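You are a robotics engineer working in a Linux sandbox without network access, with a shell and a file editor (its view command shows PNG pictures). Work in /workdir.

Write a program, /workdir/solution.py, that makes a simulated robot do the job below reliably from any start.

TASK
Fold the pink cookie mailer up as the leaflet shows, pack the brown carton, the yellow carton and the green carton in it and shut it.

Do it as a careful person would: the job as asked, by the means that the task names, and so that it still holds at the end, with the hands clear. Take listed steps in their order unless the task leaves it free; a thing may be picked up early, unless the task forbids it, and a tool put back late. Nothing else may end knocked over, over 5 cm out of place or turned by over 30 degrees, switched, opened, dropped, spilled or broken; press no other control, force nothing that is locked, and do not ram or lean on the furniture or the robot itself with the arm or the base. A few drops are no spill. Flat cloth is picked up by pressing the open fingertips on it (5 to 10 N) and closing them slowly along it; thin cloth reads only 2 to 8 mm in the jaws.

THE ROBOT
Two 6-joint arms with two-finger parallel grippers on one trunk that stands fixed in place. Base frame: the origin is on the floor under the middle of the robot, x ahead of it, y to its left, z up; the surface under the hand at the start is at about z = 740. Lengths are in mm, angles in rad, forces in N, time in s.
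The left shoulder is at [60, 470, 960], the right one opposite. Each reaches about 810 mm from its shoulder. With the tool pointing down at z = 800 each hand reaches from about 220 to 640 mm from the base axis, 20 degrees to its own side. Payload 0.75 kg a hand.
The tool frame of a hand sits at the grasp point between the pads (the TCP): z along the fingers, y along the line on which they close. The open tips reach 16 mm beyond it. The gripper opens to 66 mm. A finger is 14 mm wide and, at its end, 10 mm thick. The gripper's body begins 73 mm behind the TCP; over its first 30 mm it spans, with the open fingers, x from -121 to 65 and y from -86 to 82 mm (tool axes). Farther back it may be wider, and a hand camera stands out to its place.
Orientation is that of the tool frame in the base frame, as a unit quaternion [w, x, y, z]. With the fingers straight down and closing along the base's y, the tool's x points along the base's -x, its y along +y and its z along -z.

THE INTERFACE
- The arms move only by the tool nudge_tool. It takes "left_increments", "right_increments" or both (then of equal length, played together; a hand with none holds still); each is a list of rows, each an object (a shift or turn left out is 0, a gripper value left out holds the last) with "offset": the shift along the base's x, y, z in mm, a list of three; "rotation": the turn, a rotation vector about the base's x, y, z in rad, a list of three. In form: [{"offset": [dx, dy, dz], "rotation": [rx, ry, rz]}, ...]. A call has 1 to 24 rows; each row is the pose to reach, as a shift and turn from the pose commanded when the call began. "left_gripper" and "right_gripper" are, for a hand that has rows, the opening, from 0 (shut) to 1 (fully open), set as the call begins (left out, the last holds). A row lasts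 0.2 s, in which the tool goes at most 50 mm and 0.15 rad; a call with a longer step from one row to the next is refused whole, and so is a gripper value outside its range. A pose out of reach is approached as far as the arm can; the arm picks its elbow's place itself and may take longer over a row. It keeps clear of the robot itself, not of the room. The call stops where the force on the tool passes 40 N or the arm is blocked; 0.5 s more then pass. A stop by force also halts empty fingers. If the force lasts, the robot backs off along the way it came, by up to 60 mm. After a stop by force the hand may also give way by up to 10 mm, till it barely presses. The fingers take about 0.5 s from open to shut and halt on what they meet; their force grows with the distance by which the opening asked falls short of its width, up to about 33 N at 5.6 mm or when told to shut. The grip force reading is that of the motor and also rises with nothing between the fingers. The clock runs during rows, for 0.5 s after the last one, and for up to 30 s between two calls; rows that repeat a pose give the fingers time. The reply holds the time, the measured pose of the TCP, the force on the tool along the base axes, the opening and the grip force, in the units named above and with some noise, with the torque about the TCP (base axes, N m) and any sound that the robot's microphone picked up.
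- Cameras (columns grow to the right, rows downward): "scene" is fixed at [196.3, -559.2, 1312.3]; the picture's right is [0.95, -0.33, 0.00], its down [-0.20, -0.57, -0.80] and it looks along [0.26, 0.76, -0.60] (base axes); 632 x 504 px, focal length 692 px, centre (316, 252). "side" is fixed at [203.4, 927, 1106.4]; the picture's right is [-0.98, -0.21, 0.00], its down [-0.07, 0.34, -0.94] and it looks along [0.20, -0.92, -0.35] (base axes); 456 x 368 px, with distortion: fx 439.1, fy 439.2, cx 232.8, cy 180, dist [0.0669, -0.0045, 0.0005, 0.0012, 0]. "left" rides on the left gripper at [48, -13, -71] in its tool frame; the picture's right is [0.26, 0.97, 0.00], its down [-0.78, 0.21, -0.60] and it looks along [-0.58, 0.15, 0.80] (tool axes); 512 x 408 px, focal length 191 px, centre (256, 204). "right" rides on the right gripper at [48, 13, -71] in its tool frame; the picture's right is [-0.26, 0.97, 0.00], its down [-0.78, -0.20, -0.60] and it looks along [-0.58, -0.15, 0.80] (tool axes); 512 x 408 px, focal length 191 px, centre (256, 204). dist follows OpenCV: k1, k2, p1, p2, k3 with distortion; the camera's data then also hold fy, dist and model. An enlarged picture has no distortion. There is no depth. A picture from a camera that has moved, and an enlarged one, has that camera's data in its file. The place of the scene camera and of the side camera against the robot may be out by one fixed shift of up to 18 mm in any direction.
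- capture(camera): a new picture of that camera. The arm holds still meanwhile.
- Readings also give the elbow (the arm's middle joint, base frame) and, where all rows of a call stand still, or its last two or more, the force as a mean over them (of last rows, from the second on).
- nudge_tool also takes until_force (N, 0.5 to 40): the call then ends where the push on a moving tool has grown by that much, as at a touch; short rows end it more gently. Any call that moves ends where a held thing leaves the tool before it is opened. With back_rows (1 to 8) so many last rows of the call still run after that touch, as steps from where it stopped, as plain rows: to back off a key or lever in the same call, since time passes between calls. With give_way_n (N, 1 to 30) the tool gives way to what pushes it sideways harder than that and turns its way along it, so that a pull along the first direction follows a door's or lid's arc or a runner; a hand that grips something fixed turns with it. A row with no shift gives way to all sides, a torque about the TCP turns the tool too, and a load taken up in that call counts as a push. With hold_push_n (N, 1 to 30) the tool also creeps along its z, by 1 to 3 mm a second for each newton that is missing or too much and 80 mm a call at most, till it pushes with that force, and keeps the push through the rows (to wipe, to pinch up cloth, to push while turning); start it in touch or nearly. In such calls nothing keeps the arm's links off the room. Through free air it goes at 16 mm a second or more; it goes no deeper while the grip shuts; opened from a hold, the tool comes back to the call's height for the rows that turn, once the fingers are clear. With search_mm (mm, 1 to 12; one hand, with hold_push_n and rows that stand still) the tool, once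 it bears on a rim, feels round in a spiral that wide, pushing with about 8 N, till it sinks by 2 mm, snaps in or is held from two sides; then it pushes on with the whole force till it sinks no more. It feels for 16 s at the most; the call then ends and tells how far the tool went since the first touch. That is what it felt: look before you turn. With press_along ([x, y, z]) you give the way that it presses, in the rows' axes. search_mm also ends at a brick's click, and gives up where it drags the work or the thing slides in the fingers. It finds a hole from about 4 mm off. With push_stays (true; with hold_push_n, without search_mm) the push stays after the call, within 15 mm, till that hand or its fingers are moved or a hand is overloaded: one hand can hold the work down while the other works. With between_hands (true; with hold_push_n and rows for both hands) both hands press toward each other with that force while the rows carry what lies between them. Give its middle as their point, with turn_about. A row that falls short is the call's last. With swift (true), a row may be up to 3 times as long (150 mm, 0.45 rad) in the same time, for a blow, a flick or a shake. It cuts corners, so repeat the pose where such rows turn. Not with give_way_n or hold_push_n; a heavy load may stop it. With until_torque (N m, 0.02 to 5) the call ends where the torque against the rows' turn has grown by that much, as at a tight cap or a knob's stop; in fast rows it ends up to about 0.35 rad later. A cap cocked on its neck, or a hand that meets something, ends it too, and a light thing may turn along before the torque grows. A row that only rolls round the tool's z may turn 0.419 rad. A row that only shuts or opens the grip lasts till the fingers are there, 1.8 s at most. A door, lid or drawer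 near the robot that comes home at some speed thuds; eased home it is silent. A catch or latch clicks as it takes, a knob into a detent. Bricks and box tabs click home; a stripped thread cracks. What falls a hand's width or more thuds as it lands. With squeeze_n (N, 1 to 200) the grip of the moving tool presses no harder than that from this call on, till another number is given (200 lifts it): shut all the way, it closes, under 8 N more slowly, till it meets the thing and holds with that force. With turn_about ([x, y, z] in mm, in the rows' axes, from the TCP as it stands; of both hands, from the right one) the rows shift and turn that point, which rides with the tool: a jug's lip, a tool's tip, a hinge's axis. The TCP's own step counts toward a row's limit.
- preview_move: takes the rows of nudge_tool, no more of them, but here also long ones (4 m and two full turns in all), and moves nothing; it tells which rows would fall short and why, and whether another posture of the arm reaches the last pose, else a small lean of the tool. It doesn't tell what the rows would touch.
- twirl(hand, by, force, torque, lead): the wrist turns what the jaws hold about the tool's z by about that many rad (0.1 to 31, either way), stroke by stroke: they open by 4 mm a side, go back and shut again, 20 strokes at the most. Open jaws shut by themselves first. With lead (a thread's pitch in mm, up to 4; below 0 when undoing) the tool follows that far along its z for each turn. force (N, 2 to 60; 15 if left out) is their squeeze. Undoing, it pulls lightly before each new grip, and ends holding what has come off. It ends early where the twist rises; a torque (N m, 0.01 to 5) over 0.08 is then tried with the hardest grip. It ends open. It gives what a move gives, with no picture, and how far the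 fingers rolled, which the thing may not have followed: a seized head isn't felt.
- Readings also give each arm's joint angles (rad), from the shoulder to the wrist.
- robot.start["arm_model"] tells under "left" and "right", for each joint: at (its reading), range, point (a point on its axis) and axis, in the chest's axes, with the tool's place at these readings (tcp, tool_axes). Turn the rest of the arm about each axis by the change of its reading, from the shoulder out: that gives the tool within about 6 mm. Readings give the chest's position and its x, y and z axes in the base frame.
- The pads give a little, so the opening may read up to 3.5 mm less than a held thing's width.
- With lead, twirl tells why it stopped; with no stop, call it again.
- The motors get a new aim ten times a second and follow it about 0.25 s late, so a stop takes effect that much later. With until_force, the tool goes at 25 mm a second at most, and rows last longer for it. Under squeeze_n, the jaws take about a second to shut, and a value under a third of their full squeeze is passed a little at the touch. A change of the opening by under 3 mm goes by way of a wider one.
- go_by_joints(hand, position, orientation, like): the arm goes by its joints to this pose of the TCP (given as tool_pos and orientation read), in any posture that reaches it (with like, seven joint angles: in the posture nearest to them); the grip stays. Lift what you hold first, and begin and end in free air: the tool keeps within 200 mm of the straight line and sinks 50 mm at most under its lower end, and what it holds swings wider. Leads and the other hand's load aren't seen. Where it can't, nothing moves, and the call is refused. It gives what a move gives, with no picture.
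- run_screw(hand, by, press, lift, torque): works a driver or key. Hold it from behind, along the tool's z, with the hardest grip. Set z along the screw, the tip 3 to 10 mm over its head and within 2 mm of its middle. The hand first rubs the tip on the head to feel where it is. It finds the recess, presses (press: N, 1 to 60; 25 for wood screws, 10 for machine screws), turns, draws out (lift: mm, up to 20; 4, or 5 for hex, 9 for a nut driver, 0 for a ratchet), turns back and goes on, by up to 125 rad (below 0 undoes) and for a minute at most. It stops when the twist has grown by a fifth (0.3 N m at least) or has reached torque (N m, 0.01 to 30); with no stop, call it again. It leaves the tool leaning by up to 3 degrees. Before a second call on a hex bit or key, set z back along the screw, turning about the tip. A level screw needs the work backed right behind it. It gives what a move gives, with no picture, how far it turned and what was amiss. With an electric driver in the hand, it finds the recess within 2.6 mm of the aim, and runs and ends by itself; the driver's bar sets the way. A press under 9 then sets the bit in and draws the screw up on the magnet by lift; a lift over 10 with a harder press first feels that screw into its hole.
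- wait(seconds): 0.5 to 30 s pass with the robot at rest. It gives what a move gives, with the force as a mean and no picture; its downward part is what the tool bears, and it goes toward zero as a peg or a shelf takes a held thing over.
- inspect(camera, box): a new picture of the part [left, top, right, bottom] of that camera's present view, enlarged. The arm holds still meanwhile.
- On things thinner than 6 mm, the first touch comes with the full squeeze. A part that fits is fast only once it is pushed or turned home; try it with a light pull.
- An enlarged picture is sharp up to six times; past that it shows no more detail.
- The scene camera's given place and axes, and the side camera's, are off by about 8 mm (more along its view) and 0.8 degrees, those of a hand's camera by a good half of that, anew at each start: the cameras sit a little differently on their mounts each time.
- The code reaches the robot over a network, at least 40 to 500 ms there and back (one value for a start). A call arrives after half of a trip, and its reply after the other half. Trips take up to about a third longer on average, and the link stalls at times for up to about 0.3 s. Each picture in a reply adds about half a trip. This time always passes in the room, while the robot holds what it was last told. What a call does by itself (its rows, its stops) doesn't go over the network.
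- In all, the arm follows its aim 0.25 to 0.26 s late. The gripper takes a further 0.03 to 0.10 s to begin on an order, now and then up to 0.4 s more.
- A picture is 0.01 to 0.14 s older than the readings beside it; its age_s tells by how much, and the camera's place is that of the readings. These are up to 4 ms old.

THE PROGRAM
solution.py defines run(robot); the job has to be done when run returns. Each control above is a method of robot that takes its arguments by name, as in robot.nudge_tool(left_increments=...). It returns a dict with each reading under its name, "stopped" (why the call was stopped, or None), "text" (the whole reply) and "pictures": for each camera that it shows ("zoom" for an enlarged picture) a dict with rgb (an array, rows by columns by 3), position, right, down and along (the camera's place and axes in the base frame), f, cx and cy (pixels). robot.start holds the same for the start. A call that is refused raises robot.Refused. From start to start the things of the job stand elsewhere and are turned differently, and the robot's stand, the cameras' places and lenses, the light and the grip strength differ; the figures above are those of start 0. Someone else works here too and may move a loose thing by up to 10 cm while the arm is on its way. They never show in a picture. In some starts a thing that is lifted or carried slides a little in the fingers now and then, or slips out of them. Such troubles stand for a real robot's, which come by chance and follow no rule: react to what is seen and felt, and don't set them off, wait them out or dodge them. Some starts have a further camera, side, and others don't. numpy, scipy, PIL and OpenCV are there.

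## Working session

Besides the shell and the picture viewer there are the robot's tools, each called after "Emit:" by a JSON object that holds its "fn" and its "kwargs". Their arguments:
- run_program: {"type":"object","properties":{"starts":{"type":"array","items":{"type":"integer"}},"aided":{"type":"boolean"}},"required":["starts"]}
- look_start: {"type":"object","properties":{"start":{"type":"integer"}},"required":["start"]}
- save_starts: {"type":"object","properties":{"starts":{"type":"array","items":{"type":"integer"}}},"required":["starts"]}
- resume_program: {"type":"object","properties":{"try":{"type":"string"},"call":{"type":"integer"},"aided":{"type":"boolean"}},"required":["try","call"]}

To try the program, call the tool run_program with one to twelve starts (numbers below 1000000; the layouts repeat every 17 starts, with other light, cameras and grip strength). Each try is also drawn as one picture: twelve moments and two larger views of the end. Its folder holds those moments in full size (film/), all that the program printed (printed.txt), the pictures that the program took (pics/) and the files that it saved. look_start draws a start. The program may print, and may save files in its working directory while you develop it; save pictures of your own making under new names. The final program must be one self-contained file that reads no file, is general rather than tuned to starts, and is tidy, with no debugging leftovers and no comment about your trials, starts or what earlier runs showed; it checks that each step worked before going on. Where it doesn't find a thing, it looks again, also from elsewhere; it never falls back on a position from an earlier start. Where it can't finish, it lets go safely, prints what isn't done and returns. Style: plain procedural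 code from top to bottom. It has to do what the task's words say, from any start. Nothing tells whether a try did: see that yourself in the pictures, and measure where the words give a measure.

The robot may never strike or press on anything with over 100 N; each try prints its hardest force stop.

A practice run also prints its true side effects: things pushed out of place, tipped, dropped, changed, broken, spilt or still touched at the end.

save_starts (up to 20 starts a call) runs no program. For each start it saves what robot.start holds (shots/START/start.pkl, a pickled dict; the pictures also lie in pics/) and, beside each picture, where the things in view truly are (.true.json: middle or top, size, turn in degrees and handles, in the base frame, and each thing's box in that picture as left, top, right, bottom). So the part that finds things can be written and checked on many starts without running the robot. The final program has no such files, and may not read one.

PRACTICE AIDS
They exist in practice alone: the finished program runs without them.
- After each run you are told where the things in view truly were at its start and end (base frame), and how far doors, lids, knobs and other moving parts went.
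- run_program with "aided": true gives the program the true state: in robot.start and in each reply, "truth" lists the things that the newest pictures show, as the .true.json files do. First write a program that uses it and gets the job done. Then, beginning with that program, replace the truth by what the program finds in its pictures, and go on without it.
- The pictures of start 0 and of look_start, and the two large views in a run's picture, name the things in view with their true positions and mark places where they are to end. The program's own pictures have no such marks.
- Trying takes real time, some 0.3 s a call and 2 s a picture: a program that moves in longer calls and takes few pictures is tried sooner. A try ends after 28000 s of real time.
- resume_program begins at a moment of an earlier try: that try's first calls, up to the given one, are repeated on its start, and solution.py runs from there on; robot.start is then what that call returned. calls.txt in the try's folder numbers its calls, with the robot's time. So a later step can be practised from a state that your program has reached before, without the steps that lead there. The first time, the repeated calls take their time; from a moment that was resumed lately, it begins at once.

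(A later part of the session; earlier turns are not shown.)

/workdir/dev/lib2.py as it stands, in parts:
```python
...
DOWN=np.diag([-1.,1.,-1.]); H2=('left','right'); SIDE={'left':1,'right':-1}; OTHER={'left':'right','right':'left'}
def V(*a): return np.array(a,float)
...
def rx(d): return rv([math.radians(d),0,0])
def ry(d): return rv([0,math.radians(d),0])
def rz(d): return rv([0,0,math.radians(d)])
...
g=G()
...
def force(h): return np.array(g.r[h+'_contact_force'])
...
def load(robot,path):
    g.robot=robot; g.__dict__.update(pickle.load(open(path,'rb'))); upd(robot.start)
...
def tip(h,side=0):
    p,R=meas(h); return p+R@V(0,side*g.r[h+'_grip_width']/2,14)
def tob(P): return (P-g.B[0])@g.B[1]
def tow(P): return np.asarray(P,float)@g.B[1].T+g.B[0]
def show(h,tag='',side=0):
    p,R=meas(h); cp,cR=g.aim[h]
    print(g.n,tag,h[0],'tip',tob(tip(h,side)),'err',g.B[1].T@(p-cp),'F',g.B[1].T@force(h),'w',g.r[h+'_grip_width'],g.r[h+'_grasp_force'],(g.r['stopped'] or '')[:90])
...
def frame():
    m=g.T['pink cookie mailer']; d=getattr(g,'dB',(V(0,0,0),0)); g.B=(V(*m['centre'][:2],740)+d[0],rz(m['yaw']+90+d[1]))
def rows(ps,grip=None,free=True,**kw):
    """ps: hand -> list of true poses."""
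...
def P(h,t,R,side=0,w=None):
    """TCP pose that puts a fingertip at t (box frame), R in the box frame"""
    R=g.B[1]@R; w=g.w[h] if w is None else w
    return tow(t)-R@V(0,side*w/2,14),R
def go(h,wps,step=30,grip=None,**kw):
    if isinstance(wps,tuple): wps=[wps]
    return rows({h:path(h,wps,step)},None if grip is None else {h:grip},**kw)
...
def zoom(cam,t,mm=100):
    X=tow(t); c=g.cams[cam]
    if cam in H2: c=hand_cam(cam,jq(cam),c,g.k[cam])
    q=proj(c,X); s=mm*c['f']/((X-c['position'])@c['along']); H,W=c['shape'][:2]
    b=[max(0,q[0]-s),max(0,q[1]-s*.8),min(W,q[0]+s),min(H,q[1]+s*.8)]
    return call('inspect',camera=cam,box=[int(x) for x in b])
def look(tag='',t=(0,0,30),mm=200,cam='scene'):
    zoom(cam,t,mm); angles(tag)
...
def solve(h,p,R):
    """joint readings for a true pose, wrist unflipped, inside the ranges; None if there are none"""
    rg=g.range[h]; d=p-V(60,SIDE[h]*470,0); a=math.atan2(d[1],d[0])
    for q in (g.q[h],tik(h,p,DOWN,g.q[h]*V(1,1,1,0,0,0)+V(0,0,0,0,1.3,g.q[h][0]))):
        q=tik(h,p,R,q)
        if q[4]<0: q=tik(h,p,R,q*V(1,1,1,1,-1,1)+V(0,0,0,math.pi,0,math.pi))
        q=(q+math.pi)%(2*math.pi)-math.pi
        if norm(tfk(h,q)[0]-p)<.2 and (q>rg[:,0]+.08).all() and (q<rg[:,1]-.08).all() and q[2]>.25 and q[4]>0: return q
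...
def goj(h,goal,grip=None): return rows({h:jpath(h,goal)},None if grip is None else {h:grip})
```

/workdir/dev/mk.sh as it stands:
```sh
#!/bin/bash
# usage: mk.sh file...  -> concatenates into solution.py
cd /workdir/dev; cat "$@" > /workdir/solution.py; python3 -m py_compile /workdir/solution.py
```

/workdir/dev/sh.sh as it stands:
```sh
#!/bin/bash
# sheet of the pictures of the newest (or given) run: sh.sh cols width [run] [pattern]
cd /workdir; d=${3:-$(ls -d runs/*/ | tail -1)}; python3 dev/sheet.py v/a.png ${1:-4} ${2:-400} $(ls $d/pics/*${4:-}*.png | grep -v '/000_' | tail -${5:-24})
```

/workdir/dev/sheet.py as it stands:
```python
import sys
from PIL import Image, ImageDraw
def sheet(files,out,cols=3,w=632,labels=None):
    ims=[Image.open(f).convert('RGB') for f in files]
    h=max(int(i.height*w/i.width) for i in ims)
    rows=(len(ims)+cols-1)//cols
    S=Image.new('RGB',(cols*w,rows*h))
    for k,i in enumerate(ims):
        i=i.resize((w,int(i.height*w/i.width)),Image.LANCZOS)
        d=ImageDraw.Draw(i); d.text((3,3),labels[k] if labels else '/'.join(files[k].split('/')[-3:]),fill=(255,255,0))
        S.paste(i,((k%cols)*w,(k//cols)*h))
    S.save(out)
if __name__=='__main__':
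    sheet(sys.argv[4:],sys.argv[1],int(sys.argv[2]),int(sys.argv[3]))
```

Emit:
{"fn": "resume_program", "kwargs": {"try": "014_start12", "call": 43, "aided": true}}

```text
start 12: the program ran to its end; ended at 151 s after 25 calls; force stops 0; side effects: none; picture: runs/016_start12/film.png
truly, at the start (base frame, mm): pink cookie mailer middle [359.0, 110.0, 741.0], turned -81.0 degrees; brown carton middle [499.0, -126.0, 754.0], turned -180.0 degrees; pink cookie mailer inside top [363.0, 111.0, 743.0], turned -81.0 degrees; yellow carton middle [381.0, -163.0, 754.0], turned 39.0 degrees; green carton middle [273.0, -218.0, 754.0], turned 24.0 degrees; orange star disc middle [368.0, -436.0, 760.0], turned -90.0 degrees; blue clover disc middle [448.0, -436.0, 760.0], turned -90.0 degrees; pink cookie mailer right inner wall middle [386.0, -74.0, 741.0], turned to -0.0 degrees (shut 90.0, open 0.0); wooden disc rest middle [368.0, -436.0, 749.0], turned -90.0 degrees; yellow flower disc middle [288.0, -436.0, 760.0], turned -90.0 degrees; pink cookie mailer right wall top middle [382.0, -43.0, 741.0], turned to -0.0 degrees (shut 90.0, open 0.0); pink cookie mailer front wall middle [279.0, 99.0, 741.0], turned to 0.0 degrees (shut 90.0, open 0.0); red press knob middle [543.0, -436.0, 754.0], turned -90.0 degrees; pink cookie mailer left front ear middle [264.0, 210.0, 741.0], turned to -0.0 degrees (shut 90.0, open 0.0); pink cookie mailer right outer wall middle [377.0, -11.0, 741.0], turned to -0.0 degrees (shut 90.0, open 0.0); pink cookie mailer right front ear middle [297.0, -12.0, 741.0], turned to -0.0 degrees (shut 90.0, open 0.0)
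truly, at the end (base frame, mm): pink cookie mailer middle [361.0, 111.0, 742.0], turned -82.0 degrees; brown carton middle [499.0, -126.0, 754.0], turned -180.0 degrees; pink cookie mailer inside top [365.0, 112.0, 743.0], turned -82.0 degrees; yellow carton middle [381.0, -163.0, 754.0], turned 39.0 degrees; green carton middle [273.0, -218.0, 754.0], turned 24.0 degrees; pink cookie mailer front wall middle [281.0, 100.0, 742.0], turned to 0.1 degrees (shut 90.0, open 0.0); pink cookie mailer left front ear middle [267.0, 212.0, 742.0], turned to 0.1 degrees (shut 90.0, open 0.0); pink cookie mailer left outer wall middle [344.0, 233.0, 742.0], turned to 0.1 degrees (shut 90.0, open 0.0); pink cookie mailer left wall top middle [339.0, 265.0, 742.0], turned to -0.0 degrees (shut 90.0, open 0.0); pink cookie mailer back wall middle [441.0, 123.0, 742.0], turned to -0.0 degrees (shut 90.0, open 0.0); pink cookie mailer right front ear middle [298.0, -11.0, 742.0], turned to 0.0 degrees (shut 90.0, open 0.0); pink cookie mailer left back ear middle [423.0, 234.0, 742.0], turned to 0.1 degrees (shut 90.0, open 0.0); pink cookie mailer left inner wall middle [335.0, 296.0, 742.0], turned to -0.0 degrees (shut 90.0, open 0.0); pink cookie mailer right outer wall middle [378.0, -10.0, 742.0], turned to 0.0 degrees (shut 90.0, open 0.0); pink cookie mailer right wall top middle [382.0, -42.0, 742.0], turned to 0.0 degrees (shut 90.0, open 0.0); pink cookie mailer right back ear middle [455.0, 11.0, 742.0], turned to -0.0 degrees (shut 90.0, open 0.0)
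truly, parts that move: pink cookie mailer right inner wall turns from 90 (shut) to 0 (open) degrees: -0 at the start, -0 to -0 on the way, -0 at the end; pink cookie mailer right wall top turns from 90 (shut) to 0 (open) degrees: -0 at the start, -0 to -0 on the way, 0 at the end; pink cookie mailer front wall turns from 90 (shut) to 0 (open) degrees: 0 at the start, -0.3 to 0.1 on the way, 0.1 at the end; pink cookie mailer left front ear turns from 90 (shut) to 0 (open) degrees: -0 at the start, -0 to 0.1 on the way, 0.1 at the end; pink cookie mailer right outer wall turns from 90 (shut) to 0 (open) degrees: -0 at the start, -0 to 0.1 on the way, 0 at the end; pink cookie mailer right front ear turns from 90 (shut) to 0 (open) degrees: -0 at the start, -0 to -0 on the way, 0 at the end; pink cookie mailer left inner wall turns from 90 (shut) to 0 (open) degrees: -0 at the start, -0 to -0 on the way, -0 at the end; pink cookie mailer left wall top turns from 90 (shut) to 0 (open) degrees: -0 at the start, -0 to -0 on the way, -0 at the end
48 above l tip [-45.4  30.   11.5] err [-0.6 -0.1 -0.8] F [-1.1  0.5 -1.3] w 65.7 0.0 
     outer [-111.1   29.9   10.4]
49 at l tip [-42.7  30.1   5. ] err [2.  0.2 2.5] F [-0.6 -0.2  5. ] w 65.7 0.1 
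     outer [-108.4   30.1    3.7]
50 press l tip [-42.5  28.4   4.8] err [ 2.2 -1.3  6.2] F [-1.8  9.4 16.9] w 65.7 0.0 
     outer [-108.2   28.7    3.3]
51 down ANG  [359.0, 109.0, 742.0] 8.0 0
52 squeezed l tip [-50.5  25.3   4.5] err [-0.9 -4.2  6.1] F [-2.9  5.8 17.2] w 56.0 1.8 
     outer [-106.4   26.     3.3]
53  ANG  [361.0, 107.0, 742.0] 8.0 0
54 roll 3 l tip [-50.3  25.1   3.6] err [-0.6 -4.5  4.2] F [-3.6  2.9 10. ] w 55.5 0.1 
     outer [-105.7   25.6    6. ]
55  ANG  [361.0, 106.0, 741.0] 8.0 0
56 roll 8 l tip [-50.1  25.2   4.3] err [-0.6 -4.5  3.9] F [-2.9  3.4  7.7] w 55.7 0.1 
     outer [-105.4   25.6   11.6]
57  ANG  [361.0, 106.0, 741.0] 8.0 0
58 roll 18 l tip [-49.7  25.2   5.7] err [-0.3 -4.5  3.2] F [-2.3  0.5  8.1] w 55.0 0.1 
     outer [-102.2   25.8   22.3]
59  ANG  [361.0, 107.0, 741.0] 8.0 0
60 roll 30 l tip [-48.1  26.9   7.5] err [ 0.  -3.3  2.7] F [-2.5  0.2  9. ] w 55.1 0.0 
     outer [-96.2  26.9  34.4]
61  ANG  [361.0, 108.0, 741.0] 8.0 0
62 roll 45 l tip [-46.3  27.7   9. ] err [ 0.1 -2.9  1.6] F [-2.2 -0.5  9.6] w 54.8 0.1 
     outer [-85.4  26.8  47.3]
63  ANG  [361.0, 109.0, 741.0] 8.0 0
66 open ANG  [361.0, 109.0, 741.0] 8.0 0
68 away ANG  [361.0, 111.0, 742.0] 8.0 0
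```

```bash
cd /workdir && dev/sh.sh 4 400 "" "" 10
```

```text
(no output)
```

View /workdir/v/a.png

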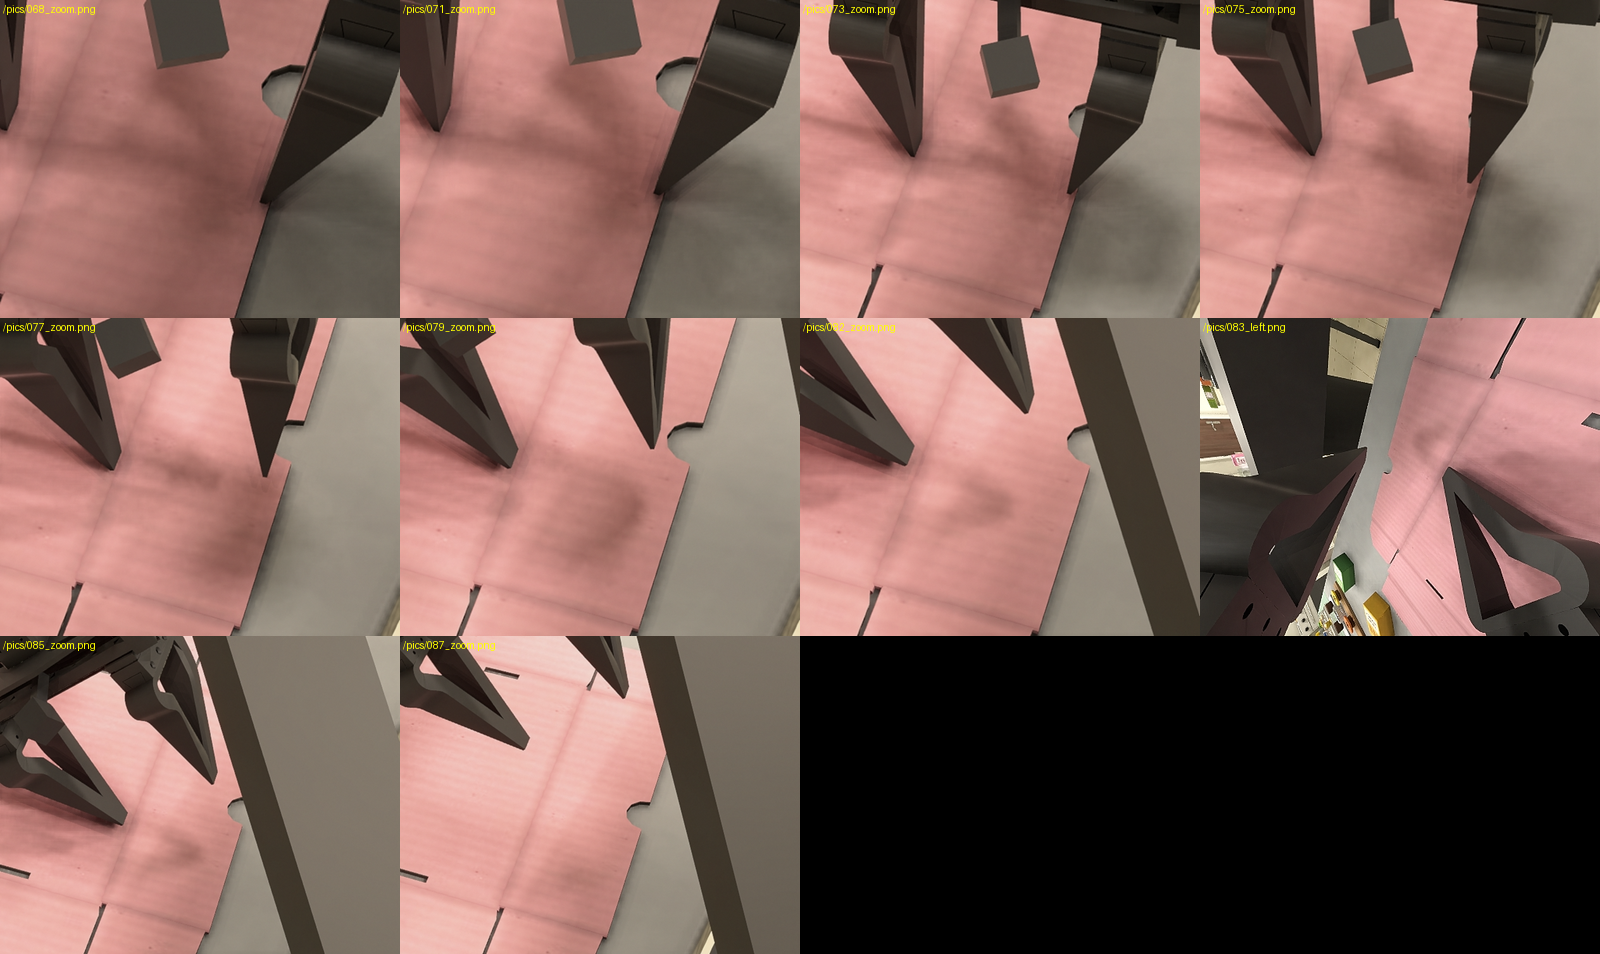

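```bash
cd /workdir/dev && cat > e.py <<'E'
def main(robot):
    load(robot,'/workdir/runs/014_start12/state_cal.pkl'); h='left'
    R0=rz(-90)@DOWN   # tool y = +u
    def pose(th,dz=0):
        # pivot: outer bottom edge of the inner finger
        R=ry(th)@R0; piv=V(-51.4+10.5,0+30,2.7+dz)
        return tow(piv-R@V(0,30+9.7,13.8)),g.B[1]@R
    def sh(t): show(h,t,1); print('     outer',tob(tip(h,-1)))
    goj(h,pose(-2,60)); go(h,pose(-2,14)); go(h,pose(-2,9)); go(h,pose(-2,5)); sh('above')
    go(h,pose(-2,1),step=4); sh('at'); go(h,pose(-1.5,-2),step=4,free=False); sh('press'); look('down',(-90,30,5),50)
    rows({h:[g.aim[h]]*6},{h:56},free=False,squeeze_n=15); sh('squeezed'); look('',(-90,30,5),50)
    for th in (1,4,10,20,30,45):
        go(h,pose(th,-4),free=False); sh('roll %d'%th); look('',(-80,30,10),70)
    rows({h:[g.aim[h]]*3},{h:66},free=False); look('open',(-80,0,10),110)
    p,R=g.aim[h]; go(h,(p+V(0,0,80),R)); look('away',(-80,0,10),110)
E
./mk.sh lib2.py model.py vis1.py cal2.py e.py
```

```text
(no output)
```

Emit:
{"fn": "resume_program", "kwargs": {"try": "014_start12", "call": 43, "aided": true}}

```text
start 12: the program ran to its end; ended at 151 s after 25 calls; force stops 0; side effects: none; picture: runs/017_start12/film.png
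truly, at the start (base frame, mm): pink cookie mailer middle [359.0, 110.0, 741.0], turned -81.0 degrees; brown carton middle [499.0, -126.0, 754.0], turned -180.0 degrees; pink cookie mailer inside top [363.0, 111.0, 743.0], turned -81.0 degrees; yellow carton middle [381.0, -163.0, 754.0], turned 39.0 degrees; green carton middle [273.0, -218.0, 754.0], turned 24.0 degrees; orange star disc middle [368.0, -436.0, 760.0], turned -90.0 degrees; blue clover disc middle [448.0, -436.0, 760.0], turned -90.0 degrees; pink cookie mailer right inner wall middle [386.0, -74.0, 741.0], turned to -0.0 degrees (shut 90.0, open 0.0); wooden disc rest middle [368.0, -436.0, 749.0], turned -90.0 degrees; yellow flower disc middle [288.0, -436.0, 760.0], turned -90.0 degrees; pink cookie mailer right wall top middle [382.0, -43.0, 741.0], turned to -0.0 degrees (shut 90.0, open 0.0); pink cookie mailer front wall middle [279.0, 99.0, 741.0], turned to 0.0 degrees (shut 90.0, open 0.0); red press knob middle [543.0, -436.0, 754.0], turned -90.0 degrees; pink cookie mailer left front ear middle [264.0, 210.0, 741.0], turned to -0.0 degrees (shut 90.0, open 0.0); pink cookie mailer right outer wall middle [377.0, -11.0, 741.0], turned to -0.0 degrees (shut 90.0, open 0.0); pink cookie mailer right front ear middle [297.0, -12.0, 741.0], turned to -0.0 degrees (shut 90.0, open 0.0)
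truly, at the end (base frame, mm): pink cookie mailer middle [359.0, 113.0, 742.0], turned -81.0 degrees; brown carton middle [499.0, -126.0, 754.0], turned -180.0 degrees; pink cookie mailer inside top [363.0, 113.0, 743.0], turned -81.0 degrees; yellow carton middle [381.0, -163.0, 754.0], turned 39.0 degrees; green carton middle [273.0, -218.0, 754.0], turned 24.0 degrees; pink cookie mailer front wall middle [280.0, 100.0, 742.0], turned to 0.7 degrees (shut 90.0, open 0.0); pink cookie mailer left front ear middle [264.0, 212.0, 742.0], turned to 0.0 degrees (shut 90.0, open 0.0); pink cookie mailer left outer wall middle [340.0, 234.0, 742.0], turned to 0.1 degrees (shut 90.0, open 0.0); pink cookie mailer left wall top middle [335.0, 266.0, 742.0], turned to 0.0 degrees (shut 90.0, open 0.0); pink cookie mailer back wall middle [439.0, 125.0, 742.0], turned to 0.0 degrees (shut 90.0, open 0.0); pink cookie mailer right front ear middle [298.0, -11.0, 742.0], turned to 0.0 degrees (shut 90.0, open 0.0); pink cookie mailer left back ear middle [420.0, 236.0, 742.0], turned to 0.0 degrees (shut 90.0, open 0.0); pink cookie mailer left inner wall middle [331.0, 297.0, 742.0], turned to -0.0 degrees (shut 90.0, open 0.0); pink cookie mailer right outer wall middle [377.0, -9.0, 742.0], turned to 0.0 degrees (shut 90.0, open 0.0); pink cookie mailer right wall top middle [382.0, -41.0, 742.0], turned to -0.0 degrees (shut 90.0, open 0.0); pink cookie mailer right back ear middle [454.0, 13.0, 742.0], turned to 0.0 degrees (shut 90.0, open 0.0)
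truly, parts that move: pink cookie mailer right inner wall turns from 90 (shut) to 0 (open) degrees: -0 at the start, -0 to -0 on the way, -0 at the end; pink cookie mailer right wall top turns from 90 (shut) to 0 (open) degrees: -0 at the start, -0 to -0 on the way, -0 at the end; pink cookie mailer front wall turns from 90 (shut) to 0 (open) degrees: 0 at the start, 0 to 5.2 on the way, 0.7 at the end; pink cookie mailer left front ear turns from 90 (shut) to 0 (open) degrees: -0 at the start, -0 to -0 on the way, 0 at the end; pink cookie mailer right outer wall turns from 90 (shut) to 0 (open) degrees: -0 at the start, -0 to -0 on the way, 0 at the end; pink cookie mailer right front ear turns from 90 (shut) to 0 (open) degrees: -0 at the start, -0 to -0 on the way, 0 at the end; pink cookie mailer left inner wall turns from 90 (shut) to 0 (open) degrees: -0 at the start, -0 to -0 on the way, -0 at the end; pink cookie mailer left wall top turns from 90 (shut) to 0 (open) degrees: -0 at the start, -0 to -0 on the way, 0 at the end
47 above l tip [-47.5  28.2   8.1] err [ 0.2 -1.6  0.8] F [-0.3 -1.4  1.9] w 65.7 0.1 
     outer [-113.2   28.5    5.7]
48 at l tip [-48.4  29.8   3.6] err [-0.6 -0.   0.3] F [-0.9 -1.  10.1] w 65.6 0.0 
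     outer [-113.9   30.1    1.2]
49 press l tip [-47.1  29.1   3.4] err [ 0.5 -1.   3. ] F [-4.6  7.5 10.6] w 65.8 0.1 
     outer [-112.9   28.7    1.6]
50 down ANG  [360.0, 110.0, 741.0] 9.0 0
51 squeezed l tip [-50.   27.9   3.4] err [ 1.1 -2.2  3.2] F [-4.4  6.1 11. ] w 59.0 9.1 
     outer [-109.    27.5    1.9]
52  ANG  [361.0, 110.0, 741.0] 9.0 0
53 roll 1 l tip [-50.1  28.    3.6] err [ 1.1 -2.   4.9] F [-4.8  7.5 13.8] w 58.7 8.0 
     outer [-108.8   27.7    4.6]
54  ANG fw=3 [361.0, 110.0, 741.0] 9.0 0
55 roll 4 l tip [-49.8  27.8   3.3] err [ 1.3 -2.2  3.8] F [-3.6  6.5 13.6] w 58.6 7.6 
     outer [-108.3   27.5    6.8]
56  ANG fw=5 [361.0, 109.0, 741.0] 9.0 0
57 roll 10 l tip [-49.8  27.9   4.3] err [ 2.5 -2.2  3.5] F [-2.2  4.2 11.6] w 56.0 0.1 
     outer [-105.    27.5   13.4]
58  ANG fw=1 [361.0, 109.0, 741.0] 9.0 0
59 roll 20 l tip [-49.2  27.6   5.9] err [ 2.6 -2.5  3.1] F [-2.2  2.1  9.4] w 55.9 0.1 
     outer [-101.9   27.3   24.5]
60  ANG fw=1 [361.0, 109.0, 741.0] 9.0 0
61 roll 30 l tip [-48.1  28.2   7.4] err [ 3.  -2.1  2.8] F [-1.1  0.9 10.8] w 55.6 0.1 
     outer [-96.5  27.5  34.7]
62  ANG fw=1 [361.0, 109.0, 741.0] 9.0 0
63 roll 45 l tip [-46.4  28.7   8.7] err [ 2.7 -1.8  1.6] F [ 0.3  0.7 11.4] w 55.5 0.0 
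     outer [-86.1  27.6  47.5]
64  ANG fw=1 [360.0, 110.0, 741.0] 9.0 0
66 open ANG fw=1 [360.0, 110.0, 741.0] 9.0 0
68 away ANG fw=1 [359.0, 113.0, 742.0] 9.0 0
```

```bash
cd /workdir/dev && cat > e.py <<'E'
def main(robot):
    load(robot,'/workdir/runs/014_start12/state_cal.pkl'); h='left'
    R0=rz(-90)@DOWN   # tool y = +u
    def pose(th,dz=0):
        # pivot: outer bottom edge of the inner finger
        R=ry(th)@R0; piv=V(-51.4+11.5,0+30,2.7+dz)
        return tow(piv-R@V(0,30+9.7,13.8)),g.B[1]@R
    def sh(t):
        zoom('scene',(-100,30,8),35); print(t,'in',tob(tip(h,1)),'out',tob(tip(h,-1)),'F',force(h),'w',g.r['left_grip_width'],g.r['left_grasp_force'],g.T['front wall']['now'],g.T['pink cookie mailer']['centre'])
    goj(h,pose(-2.5,60)); go(h,pose(-2.5,14)); go(h,pose(-2.5,9)); go(h,pose(-2.5,5))
    go(h,pose(-2.5,1),step=4); go(h,pose(-2.5,-5),step=4,free=False); sh('press')
    rows({h:[g.aim[h]]*6},{h:52},free=False,squeeze_n=16); sh('squeezed')
    for th in (0,2,4,6,8,11,15,20,30,45):
        go(h,pose(th,-7),free=False); sh('roll %d'%th)
        if th>5 and g.T['front wall']['now']<2: return
    rows({h:[g.aim[h]]*3},{h:66},free=False); look('open',(-80,0,10),110)
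    p,R=g.aim[h]; go(h,(p+V(0,0,80),R)); look('away',(-80,0,10),110)
E
./mk.sh lib2.py model.py vis1.py cal2.py e.py
```

```text
(no output)
```

Emit:
{"fn": "resume_program", "kwargs": {"try": "014_start12", "call": 43, "aided": true}}

```text
start 12: the program ran to its end; ended at 139 s after 11 calls; force stops 1, the hardest at 40 N; side effects: none; picture: runs/018_start12/film.png
truly, at the start (base frame, mm): pink cookie mailer middle [359.0, 110.0, 741.0], turned -81.0 degrees; brown carton middle [499.0, -126.0, 754.0], turned -180.0 degrees; pink cookie mailer inside top [363.0, 111.0, 743.0], turned -81.0 degrees; yellow carton middle [381.0, -163.0, 754.0], turned 39.0 degrees; green carton middle [273.0, -218.0, 754.0], turned 24.0 degrees; orange star disc middle [368.0, -436.0, 760.0], turned -90.0 degrees; blue clover disc middle [448.0, -436.0, 760.0], turned -90.0 degrees; pink cookie mailer right inner wall middle [386.0, -74.0, 741.0], turned to -0.0 degrees (shut 90.0, open 0.0); wooden disc rest middle [368.0, -436.0, 749.0], turned -90.0 degrees; yellow flower disc middle [288.0, -436.0, 760.0], turned -90.0 degrees; pink cookie mailer right wall top middle [382.0, -43.0, 741.0], turned to -0.0 degrees (shut 90.0, open 0.0); pink cookie mailer front wall middle [279.0, 99.0, 741.0], turned to 0.0 degrees (shut 90.0, open 0.0); red press knob middle [543.0, -436.0, 754.0], turned -90.0 degrees; pink cookie mailer left front ear middle [264.0, 210.0, 741.0], turned to -0.0 degrees (shut 90.0, open 0.0); pink cookie mailer right outer wall middle [377.0, -11.0, 741.0], turned to -0.0 degrees (shut 90.0, open 0.0); pink cookie mailer right front ear middle [297.0, -12.0, 741.0], turned to -0.0 degrees (shut 90.0, open 0.0)
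truly, at the end (base frame, mm): pink cookie mailer middle [362.0, 110.0, 742.0], turned -82.0 degrees; brown carton middle [499.0, -126.0, 754.0], turned -180.0 degrees; pink cookie mailer inside top [366.0, 110.0, 743.0], turned -82.0 degrees; yellow carton middle [381.0, -163.0, 754.0], turned 39.0 degrees; green carton middle [273.0, -218.0, 754.0], turned 24.0 degrees; pink cookie mailer front wall middle [283.0, 98.0, 742.0], turned to 0.6 degrees (shut 90.0, open 0.0); pink cookie mailer left front ear middle [268.0, 210.0, 742.0], turned to 0.0 degrees (shut 90.0, open 0.0); pink cookie mailer left outer wall middle [345.0, 231.0, 742.0], turned to 0.0 degrees (shut 90.0, open 0.0); pink cookie mailer right front ear middle [300.0, -13.0, 742.0], turned to 0.0 degrees (shut 90.0, open 0.0); pink cookie mailer left wall top middle [340.0, 263.0, 742.0], turned to -0.0 degrees (shut 90.0, open 0.0); pink cookie mailer back wall middle [442.0, 121.0, 742.0], turned to -0.1 degrees (shut 90.0, open 0.0); pink cookie mailer right outer wall middle [380.0, -11.0, 742.0], turned to 0.3 degrees (shut 90.0, open 0.0); pink cookie mailer left inner wall middle [336.0, 294.0, 742.0], turned to -0.0 degrees (shut 90.0, open 0.0); pink cookie mailer left back ear middle [425.0, 232.0, 742.0], turned to -0.0 degrees (shut 90.0, open 0.0); pink cookie mailer right wall top middle [384.0, -43.0, 742.0], turned to -0.0 degrees (shut 90.0, open 0.0); pink cookie mailer right back ear middle [457.0, 10.0, 742.0], turned to 0.0 degrees (shut 90.0, open 0.0)
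truly, parts that move: pink cookie mailer right inner wall turns from 90 (shut) to 0 (open) degrees: -0 at the start, -0 to -0 on the way, -0 at the end; pink cookie mailer right wall top turns from 90 (shut) to 0 (open) degrees: -0 at the start, -0 to -0 on the way, -0 at the end; pink cookie mailer front wall turns from 90 (shut) to 0 (open) degrees: 0 at the start, 0 to 0.6 on the way, 0.6 at the end; pink cookie mailer left front ear turns from 90 (shut) to 0 (open) degrees: -0 at the start, -0 to -0 on the way, 0 at the end; pink cookie mailer right outer wall turns from 90 (shut) to 0 (open) degrees: -0 at the start, -0 to 0.3 on the way, 0.3 at the end; pink cookie mailer right front ear turns from 90 (shut) to 0 (open) degrees: -0 at the start, -0 to -0 on the way, 0 at the end; pink cookie mailer left inner wall turns from 90 (shut) to 0 (open) degrees: -0 at the start, -0 to -0 on the way, -0 at the end; pink cookie mailer left wall top turns from 90 (shut) to 0 (open) degrees: -0 at the start, -0 to -0 on the way, -0 at the end
press in [-46.9  28.7   4.2] out [-112.7   29.1    1.2] F [-1.1  4.9 23.7] w 65.8 0.0 0.0 [359.0, 110.0, 741.0]
squeezed in [-57.2  27.7   3.4] out [-112.5   28.8    0.9] F [-6.7  3.6 25.7] w 55.4 11.6 0.1 [357.0, 110.0, 742.0]
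   > stopped in row 1 (left hand): the force on the tool passed its limit at 40 N (the readings are from after the stop); the commanded pose is now the measured one
STOP stopped in row 1 (left hand): the force on the tool passed its limit at 40 N (the readings are from after the stop); the commanded pose is now the measured one
ABORT stopped in row 1 (left hand): the force on the tool passed its limit at 40 N (the readings are from after the stop); the commanded pose is now the measured one
53  l tip [-83.9  28.2   2.7] err [0. 0. 0.] F [-0.1  1.2  0. ] w 60.8 0.0 stopped in row 1 (left hand): the force on the tool passed its limit at 40 N (the readings
53  r tip [-104.9 -475.   262.3] err [-4.8 -0.5  8.7] F [0.9 1.  1.5] w 66.0 0.1 stopped in row 1 (left hand): the force on the tool passed its limit at 40 N (the readings
54 abort ANG fw=1 [362.0, 110.0, 742.0] 8.0 0
```

```bash
cd /workdir/dev && cat > e.py <<'E'
def main(robot):
    load(robot,'/workdir/runs/014_start12/state_cal.pkl'); h='left'
    R0=rz(-90)@DOWN   # tool y = +u
    def pose(th,dz=0):
        # pivot: outer bottom edge of the inner finger
        R=ry(th)@R0; piv=V(-51.4+10.5,0+30,2.7+dz)
        return tow(piv-R@V(0,30+9.7,13.8)),g.B[1]@R
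    def sh(t):
        zoom('scene',(-100,30,8),35); print(t,'in',tob(tip(h,1)),'out',tob(tip(h,-1)),'F',force(h),'w',g.r['left_grip_width'],g.r['left_grasp_force'],g.T['front wall']['now'],g.T['pink cookie mailer']['centre'])
    goj(h,pose(-2,60)); go(h,pose(-2,14)); go(h,pose(-2,9)); go(h,pose(-2,5))
    go(h,pose(-2,1),step=4); go(h,pose(-1.5,-2),step=4,free=False); sh('press')
    rows({h:[g.aim[h]]*6},{h:56},free=False,squeeze_n=15); sh('squeezed')
    go(h,pose(0,-5),free=False); sh('0')
    rows({h:[g.aim[h]]*3},{h:53},free=False,squeeze_n=15); sh('squeezed')
    for th in (2,4,6,8,11,15,20,30,45):
        go(h,pose(th,-5),free=False); sh('roll %d'%th)
        if th>5 and g.T['front wall']['now']<2: return
    rows({h:[g.aim[h]]*3},{h:66},free=False); look('open',(-80,0,10),110)
    p,R=g.aim[h]; go(h,(p+V(0,0,80),R)); look('away',(-80,0,10),110)
E
./mk.sh lib2.py model.py vis1.py cal2.py e.py
```

```text
(no output)
```

Emit:
{"fn": "resume_program", "kwargs": {"try": "014_start12", "call": 43, "aided": true}}

```text
start 12: the program ran to its end; ended at 151 s after 23 calls; force stops 0; side effects: order box is still touched; picture: runs/019_start12/film.png
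truly, at the start (base frame, mm): pink cookie mailer middle [359.0, 110.0, 741.0], turned -81.0 degrees; brown carton middle [499.0, -126.0, 754.0], turned -180.0 degrees; pink cookie mailer inside top [363.0, 111.0, 743.0], turned -81.0 degrees; yellow carton middle [381.0, -163.0, 754.0], turned 39.0 degrees; green carton middle [273.0, -218.0, 754.0], turned 24.0 degrees; orange star disc middle [368.0, -436.0, 760.0], turned -90.0 degrees; blue clover disc middle [448.0, -436.0, 760.0], turned -90.0 degrees; pink cookie mailer right inner wall middle [386.0, -74.0, 741.0], turned to -0.0 degrees (shut 90.0, open 0.0); wooden disc rest middle [368.0, -436.0, 749.0], turned -90.0 degrees; yellow flower disc middle [288.0, -436.0, 760.0], turned -90.0 degrees; pink cookie mailer right wall top middle [382.0, -43.0, 741.0], turned to -0.0 degrees (shut 90.0, open 0.0); pink cookie mailer front wall middle [279.0, 99.0, 741.0], turned to 0.0 degrees (shut 90.0, open 0.0); red press knob middle [543.0, -436.0, 754.0], turned -90.0 degrees; pink cookie mailer left front ear middle [264.0, 210.0, 741.0], turned to -0.0 degrees (shut 90.0, open 0.0); pink cookie mailer right outer wall middle [377.0, -11.0, 741.0], turned to -0.0 degrees (shut 90.0, open 0.0); pink cookie mailer right front ear middle [297.0, -12.0, 741.0], turned to -0.0 degrees (shut 90.0, open 0.0)
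truly, at the end (base frame, mm): pink cookie mailer middle [360.0, 110.0, 741.0], turned -81.0 degrees; brown carton middle [499.0, -126.0, 754.0], turned -180.0 degrees; pink cookie mailer inside top [364.0, 111.0, 743.0], turned -81.0 degrees; yellow carton middle [381.0, -163.0, 754.0], turned 39.0 degrees; green carton middle [273.0, -218.0, 754.0], turned 24.0 degrees; pink cookie mailer front wall middle [281.0, 97.0, 741.0], turned to 0.0 degrees (shut 90.0, open 0.0); pink cookie mailer left front ear middle [265.0, 209.0, 742.0], turned to 0.0 degrees (shut 90.0, open 0.0); pink cookie mailer left outer wall middle [341.0, 231.0, 742.0], turned to 0.0 degrees (shut 90.0, open 0.0); pink cookie mailer right front ear middle [300.0, -13.0, 742.0], turned to 0.0 degrees (shut 90.0, open 0.0); pink cookie mailer left wall top middle [336.0, 263.0, 742.0], turned to -0.0 degrees (shut 90.0, open 0.0); pink cookie mailer back wall middle [440.0, 123.0, 742.0], turned to 0.0 degrees (shut 90.0, open 0.0); pink cookie mailer right outer wall middle [379.0, -11.0, 742.0], turned to 0.0 degrees (shut 90.0, open 0.0); pink cookie mailer left inner wall middle [331.0, 294.0, 742.0], turned to -0.0 degrees (shut 90.0, open 0.0); pink cookie mailer left back ear middle [421.0, 233.0, 742.0], turned to 0.0 degrees (shut 90.0, open 0.0); pink cookie mailer right wall top middle [385.0, -43.0, 742.0], turned to -0.0 degrees (shut 90.0, open 0.0); pink cookie mailer right back ear middle [456.0, 11.0, 742.0], turned to -0.0 degrees (shut 90.0, open 0.0)
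truly, parts that move: pink cookie mailer right inner wall turns from 90 (shut) to 0 (open) degrees: -0 at the start, -0 to -0 on the way, -0 at the end; pink cookie mailer right wall top turns from 90 (shut) to 0 (open) degrees: -0 at the start, -0 to -0 on the way, -0 at the end; pink cookie mailer front wall turns from 90 (shut) to 0 (open) degrees: 0 at the start, -0.1 to 13 on the way, 0 at the end; pink cookie mailer left front ear turns from 90 (shut) to 0 (open) degrees: -0 at the start, -0 to -0 on the way, 0 at the end; pink cookie mailer right outer wall turns from 90 (shut) to 0 (open) degrees: -0 at the start, -0 to -0 on the way, 0 at the end; pink cookie mailer right front ear turns from 90 (shut) to 0 (open) degrees: -0 at the start, -0 to -0 on the way, 0 at the end; pink cookie mailer left inner wall turns from 90 (shut) to 0 (open) degrees: -0 at the start, -0 to -0 on the way, -0 at the end; pink cookie mailer left wall top turns from 90 (shut) to 0 (open) degrees: -0 at the start, -0 to -0 on the way, -0 at the end
press in [-47.4  28.5   3.4] out [-113.3   28.3    1.4] F [-3.7  3.4 12.5] w 65.9 0.1 0.0 [359.0, 110.0, 741.0]
squeezed in [-51.5  27.4   3.4] out [-109.9   27.5    1.8] F [-4.4  2.   8.5] w 58.4 7.4 0.4 [360.0, 110.0, 741.0]
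0 in [-51.3  27.5   3.5] out [-109.6   27.6    3.4] F [-5.7  6.4 13.6] w 58.3 7.3 1.9 [360.0, 110.0, 741.0]
squeezed in [-51.8  26.9   3.6] out [-109.1   27.     3.6] F [-4.7  4.5 12.8] w 57.3 11.8 2.0 [360.0, 110.0, 741.0]
roll 2 in [-51.7  26.9   3.8] out [-108.7   27.     5.6] F [-5.7  6.6 14.8] w 57.0 11.3 4.0 [361.0, 110.0, 741.0]
roll 4 in [-52.   27.    3.7] out [-108.8   27.2    7.1] F [-4.8  3.9 12. ] w 56.9 11.4 5.8 [361.0, 110.0, 741.0]
roll 6 in [-51.8  26.9   3.7] out [-108.3   27.     9.1] F [-5.5  4.7 11.9] w 56.8 10.6 7.8 [361.0, 110.0, 741.0]
roll 8 in [-51.7  26.8   3.9] out [-107.6   27.    11.4] F [-4.6  4.8 12.1] w 56.4 10.3 10.1 [361.0, 110.0, 741.0]
roll 11 in [-51.6  27.    4.4] out [-106.9   27.2   14.6] F [-4.3  3.8 11.5] w 56.3 9.3 -0.1 [360.0, 110.0, 741.0]
```

```bash
cd /workdir/dev && cat > e.py <<'E'
def main(robot):
    load(robot,'/workdir/runs/014_start12/state_cal.pkl'); h='left'
    R0=rz(-90)@DOWN   # tool y = +u
    def pose(th,dz=0):
        # pivot: outer bottom edge of the inner finger
        R=ry(th)@R0; piv=V(-51.4+11.5,0+30,2.7+dz)
        return tow(piv-R@V(0,30+9.7,13.8)),g.B[1]@R
    def sh(t):
        zoom('scene',(-100,30,8),35); print(t,'in',tob(tip(h,1))[::2],'out',tob(tip(h,-1))[::2],'Fz',force(h)[2],'w',g.r['left_grip_width'],g.r['left_grasp_force'],g.T['front wall']['now'])
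    goj(h,pose(-2,60))
    for sq in (3,6,14):
        print('SQ',sq); look(); frame()
        go(h,pose(-2,14),grip=66); go(h,pose(-2,9)); go(h,pose(-2,5))
        go(h,pose(-2,1),step=4); go(h,pose(-1.3,-2),step=4,free=False)
        rows({h:[g.aim[h]]*6},{h:58},free=False,squeeze_n=10); sh('squeezed')
        rows({h:[g.aim[h]]*4},{h:50},free=False,squeeze_n=sq); t0=-1
        for th in (3,8,13,20,30,45):
            rows({h:[pose(t,-4) for t in np.arange(t0,th+.1,1.)]},free=False); sh('roll %d'%th); t0=th
            if th>5 and g.T['front wall']['now']<2: break
        p,R=g.aim[h]; go(h,(p+V(0,0,40),R),grip=66); look('away',(-80,0,10),110)
        if g.T['front wall']['now']>5: break
        go(h,pose(-2,40))
E
./mk.sh lib2.py model.py vis1.py cal2.py e.py
```

```text
(no output)
```

Emit:
{"fn": "resume_program", "kwargs": {"try": "014_start12", "call": 43, "aided": true}}

```text
start 12: the program ran to its end; ended at 197 s after 50 calls; force stops 1, the hardest at 40 N; side effects: none; picture: runs/020_start12/film.png
truly, at the start (base frame, mm): pink cookie mailer middle [359.0, 110.0, 741.0], turned -81.0 degrees; brown carton middle [499.0, -126.0, 754.0], turned -180.0 degrees; pink cookie mailer inside top [363.0, 111.0, 743.0], turned -81.0 degrees; yellow carton middle [381.0, -163.0, 754.0], turned 39.0 degrees; green carton middle [273.0, -218.0, 754.0], turned 24.0 degrees; orange star disc middle [368.0, -436.0, 760.0], turned -90.0 degrees; blue clover disc middle [448.0, -436.0, 760.0], turned -90.0 degrees; pink cookie mailer right inner wall middle [386.0, -74.0, 741.0], turned to -0.0 degrees (shut 90.0, open 0.0); wooden disc rest middle [368.0, -436.0, 749.0], turned -90.0 degrees; yellow flower disc middle [288.0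, -436.0, 760.0], turned -90.0 degrees; pink cookie mailer right wall top middle [382.0, -43.0, 741.0], turned to -0.0 degrees (shut 90.0, open 0.0); pink cookie mailer front wall middle [279.0, 99.0, 741.0], turned to 0.0 degrees (shut 90.0, open 0.0); red press knob middle [543.0, -436.0, 754.0], turned -90.0 degrees; pink cookie mailer left front ear middle [264.0, 210.0, 741.0], turned to -0.0 degrees (shut 90.0, open 0.0); pink cookie mailer right outer wall middle [377.0, -11.0, 741.0], turned to -0.0 degrees (shut 90.0, open 0.0); pink cookie mailer right front ear middle [297.0, -12.0, 741.0], turned to -0.0 degrees (shut 90.0, open 0.0)
truly, at the end (base frame, mm): pink cookie mailer middle [369.0, 111.0, 742.0], turned -82.0 degrees; brown carton middle [499.0, -126.0, 754.0], turned -180.0 degrees; pink cookie mailer inside top [373.0, 112.0, 743.0], turned -82.0 degrees; yellow carton middle [381.0, -163.0, 754.0], turned 39.0 degrees; green carton middle [273.0, -218.0, 754.0], turned 24.0 degrees; pink cookie mailer front wall middle [290.0, 100.0, 742.0], turned to 0.5 degrees (shut 90.0, open 0.0); pink cookie mailer left front ear middle [275.0, 212.0, 742.0], turned to 0.1 degrees (shut 90.0, open 0.0); pink cookie mailer left outer wall middle [352.0, 232.0, 742.0], turned to 0.3 degrees (shut 90.0, open 0.0); pink cookie mailer right front ear middle [306.0, -11.0, 742.0], turned to 0.4 degrees (shut 90.0, open 0.0); pink cookie mailer left wall top middle [348.0, 265.0, 742.0], turned to -0.0 degrees (shut 90.0, open 0.0); pink cookie mailer back wall middle [449.0, 122.0, 742.0], turned to -0.0 degrees (shut 90.0, open 0.0); pink cookie mailer right outer wall middle [386.0, -10.0, 742.0], turned to 0.2 degrees (shut 90.0, open 0.0); pink cookie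 mailer left inner wall middle [344.0, 296.0, 742.0], turned to -0.0 degrees (shut 90.0, open 0.0); pink cookie mailer left back ear middle [432.0, 233.0, 742.0], turned to 0.0 degrees (shut 90.0, open 0.0); pink cookie mailer right wall top middle [390.0, -42.0, 742.0], turned to -0.0 degrees (shut 90.0, open 0.0); pink cookie mailer right back ear middle [463.0, 11.0, 742.0], turned to 0.0 degrees (shut 90.0, open 0.0)
truly, parts that move: pink cookie mailer right inner wall turns from 90 (shut) to 0 (open) degrees: -0 at the start, -0 to -0 on the way, -0 at the end; pink cookie mailer right wall top turns from 90 (shut) to 0 (open) degrees: -0 at the start, -0 to -0 on the way, -0 at the end; pink cookie mailer front wall turns from 90 (shut) to 0 (open) degrees: 0 at the start, -0.2 to 10.7 on the way, 0.5 at the end; pink cookie mailer left front ear turns from 90 (shut) to 0 (open) degrees: -0 at the start, -0 to 0.1 on the way, 0.1 at the end; pink cookie mailer right outer wall turns from 90 (shut) to 0 (open) degrees: -0 at the start, -0 to 0.2 on the way, 0.2 at the end; pink cookie mailer right front ear turns from 90 (shut) to 0 (open) degrees: -0 at the start, -0 to 0.4 on the way, 0.4 at the end; pink cookie mailer left inner wall turns from 90 (shut) to 0 (open) degrees: -0 at the start, -0 to -0 on the way, -0 at the end; pink cookie mailer left wall top turns from 90 (shut) to 0 (open) degrees: -0 at the start, -0 to -0 on the way, -0 at the end
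SQ 3
45  ANG  [359.0, 110.0, 741.0] 9.0 0
squeezed in [-48.6   3.5] out [-108.7    2.1] Fz 6.7 w 60.1 5.0 0.5
roll 3 in [-48.3   3.5] out [-108.1    6.1] Fz 11.4 w 59.9 3.5 4.5
roll 8 in [-49.8   4.2] out [-99.5  10.4] Fz 9.9 w 50.0 0.4 0.6
59 away ANG fw=1 [363.0, 111.0, 742.0] 9.0 0
SQ 6
61  ANG fw=1 [363.0, 111.0, 742.0] 9.0 0
squeezed in [-50.1   3.6] out [-110.6    2.1] Fz 7.8 w 60.5 7.0 0.9
roll 3 in [-50.    3.7] out [-110.2    6.1] Fz 10.1 w 60.2 6.2 5.0
roll 8 in [-49.8   4.1] out [-109.2   12. ] Fz 9.4 w 60.0 5.0 10.7
roll 13 in [-51.9   4.9] out [-102.   16.] Fz 7.2 w 51.3 0.1 0.1
77 away ANG  [365.0, 112.0, 742.0] 8.0 0
SQ 14
79  ANG  [365.0, 112.0, 742.0] 8.0 0
squeezed in [-52.4   4.3] out [-110.     3.3] Fz 10.8 w 57.6 0.3 -0.2
roll 3 in [-57.8   3.9] out [-107.4    6.4] Fz 14.3 w 49.6 0.1 0.0
roll 8 in [-57.7   4. ] out [-106.8   11. ] Fz 11.0 w 49.6 0.0 0.0
   > stopped in row 2 (left hand): the force on the tool passed its limit at 40 N (the readings are from after the stop); the commanded pose is now the measured one
STOP stopped in row 2 (left hand): the force on the tool passed its limit at 40 N (the readings are from after the stop); the commanded pose is now the measured one
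ABORT stopped in row 2 (left hand): the force on the tool passed its limit at 40 N (the readings are from after the stop); the commanded pose is now the measured one
92  l tip [-82.2  26.7   9.2] err [0. 0. 0.] F [-0.   0.7  0. ] w 57.6 0.1 stopped in row 2 (left hand): the force on the tool passed its limit at 40 N (the readings
92  r tip [-103.5 -478.3  264.1] err [-5.6 -0.9 10.5] F [0.4 0.2 1.3] w 66.0 0.1 stopped in row 2 (left hand): the force on the tool passed its limit at 40 N (the readings
93 abort ANG  [369.0, 111.0, 742.0] 8.0 0
```

```bash
cd /workdir/dev && cat > e.py <<'E'
def main(robot):
    load(robot,'/workdir/runs/014_start12/state_cal.pkl'); h='left'; o='right'
    Rh=rx(45)@rz(-90)@DOWN
    print([solve(o,*P(o,(10,-25,40),rx(45)@rz(a)@DOWN)) for a in (90,-90)],[solve(h,*P(h,(-80,25,40),rz(a)@DOWN)) for a in (90,-90)])
    def hp(z): return P(o,(10,-25,z),Rh)
    goj(o,hp(50),grip=50); go(o,hp(20)); go(o,hp(12)); go(o,hp(8)); go(o,hp(0),step=3,free=False); show(o,'hold')
    R0=rz(90)@DOWN   # tool y = -u; outer finger is +1
    def pose(th,z,u=-114): return P(h,(u,25,z),ry(th)@R0,1,66)
    def sh(t):
        zoom('scene',(-90,30,8),80); print(t,'out',tob(tip(h,1))[::2],'F',force(h)@g.B[1],'w',g.r['left_grip_width'],g.r['left_grasp_force'],'Fr',force(o)@g.B[1],g.T['front wall']['now'],g.T['pink cookie mailer']['centre'])
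    goj(h,pose(-3,60)); go(h,pose(-3,14)); go(h,pose(-3,8)); go(h,pose(-3,4)); go(h,pose(-3,1)); sh('down')
    rows({h:[g.aim[h]]*6},{h:40},free=False,squeeze_n=5); sh('squeezed')
    z0=1
    for z in (5,10,15,20,26,34,42):
        rows({h:[pose(-3-max(0,t-4)*.5,t) for t in np.arange(z0,z+.1,1.)]},{h:0} if z==15 else None,free=False); sh('z %d'%z); z0=z
        if z>5 and g.T['front wall']['now']<2: break
    p,R=g.aim[h]; go(h,(p+g.B[1]@V(-25,0,25),R)); look('away',(-80,0,10),110)
E
./mk.sh lib2.py model.py vis1.py cal2.py e.py
```

```text
(no output)
```

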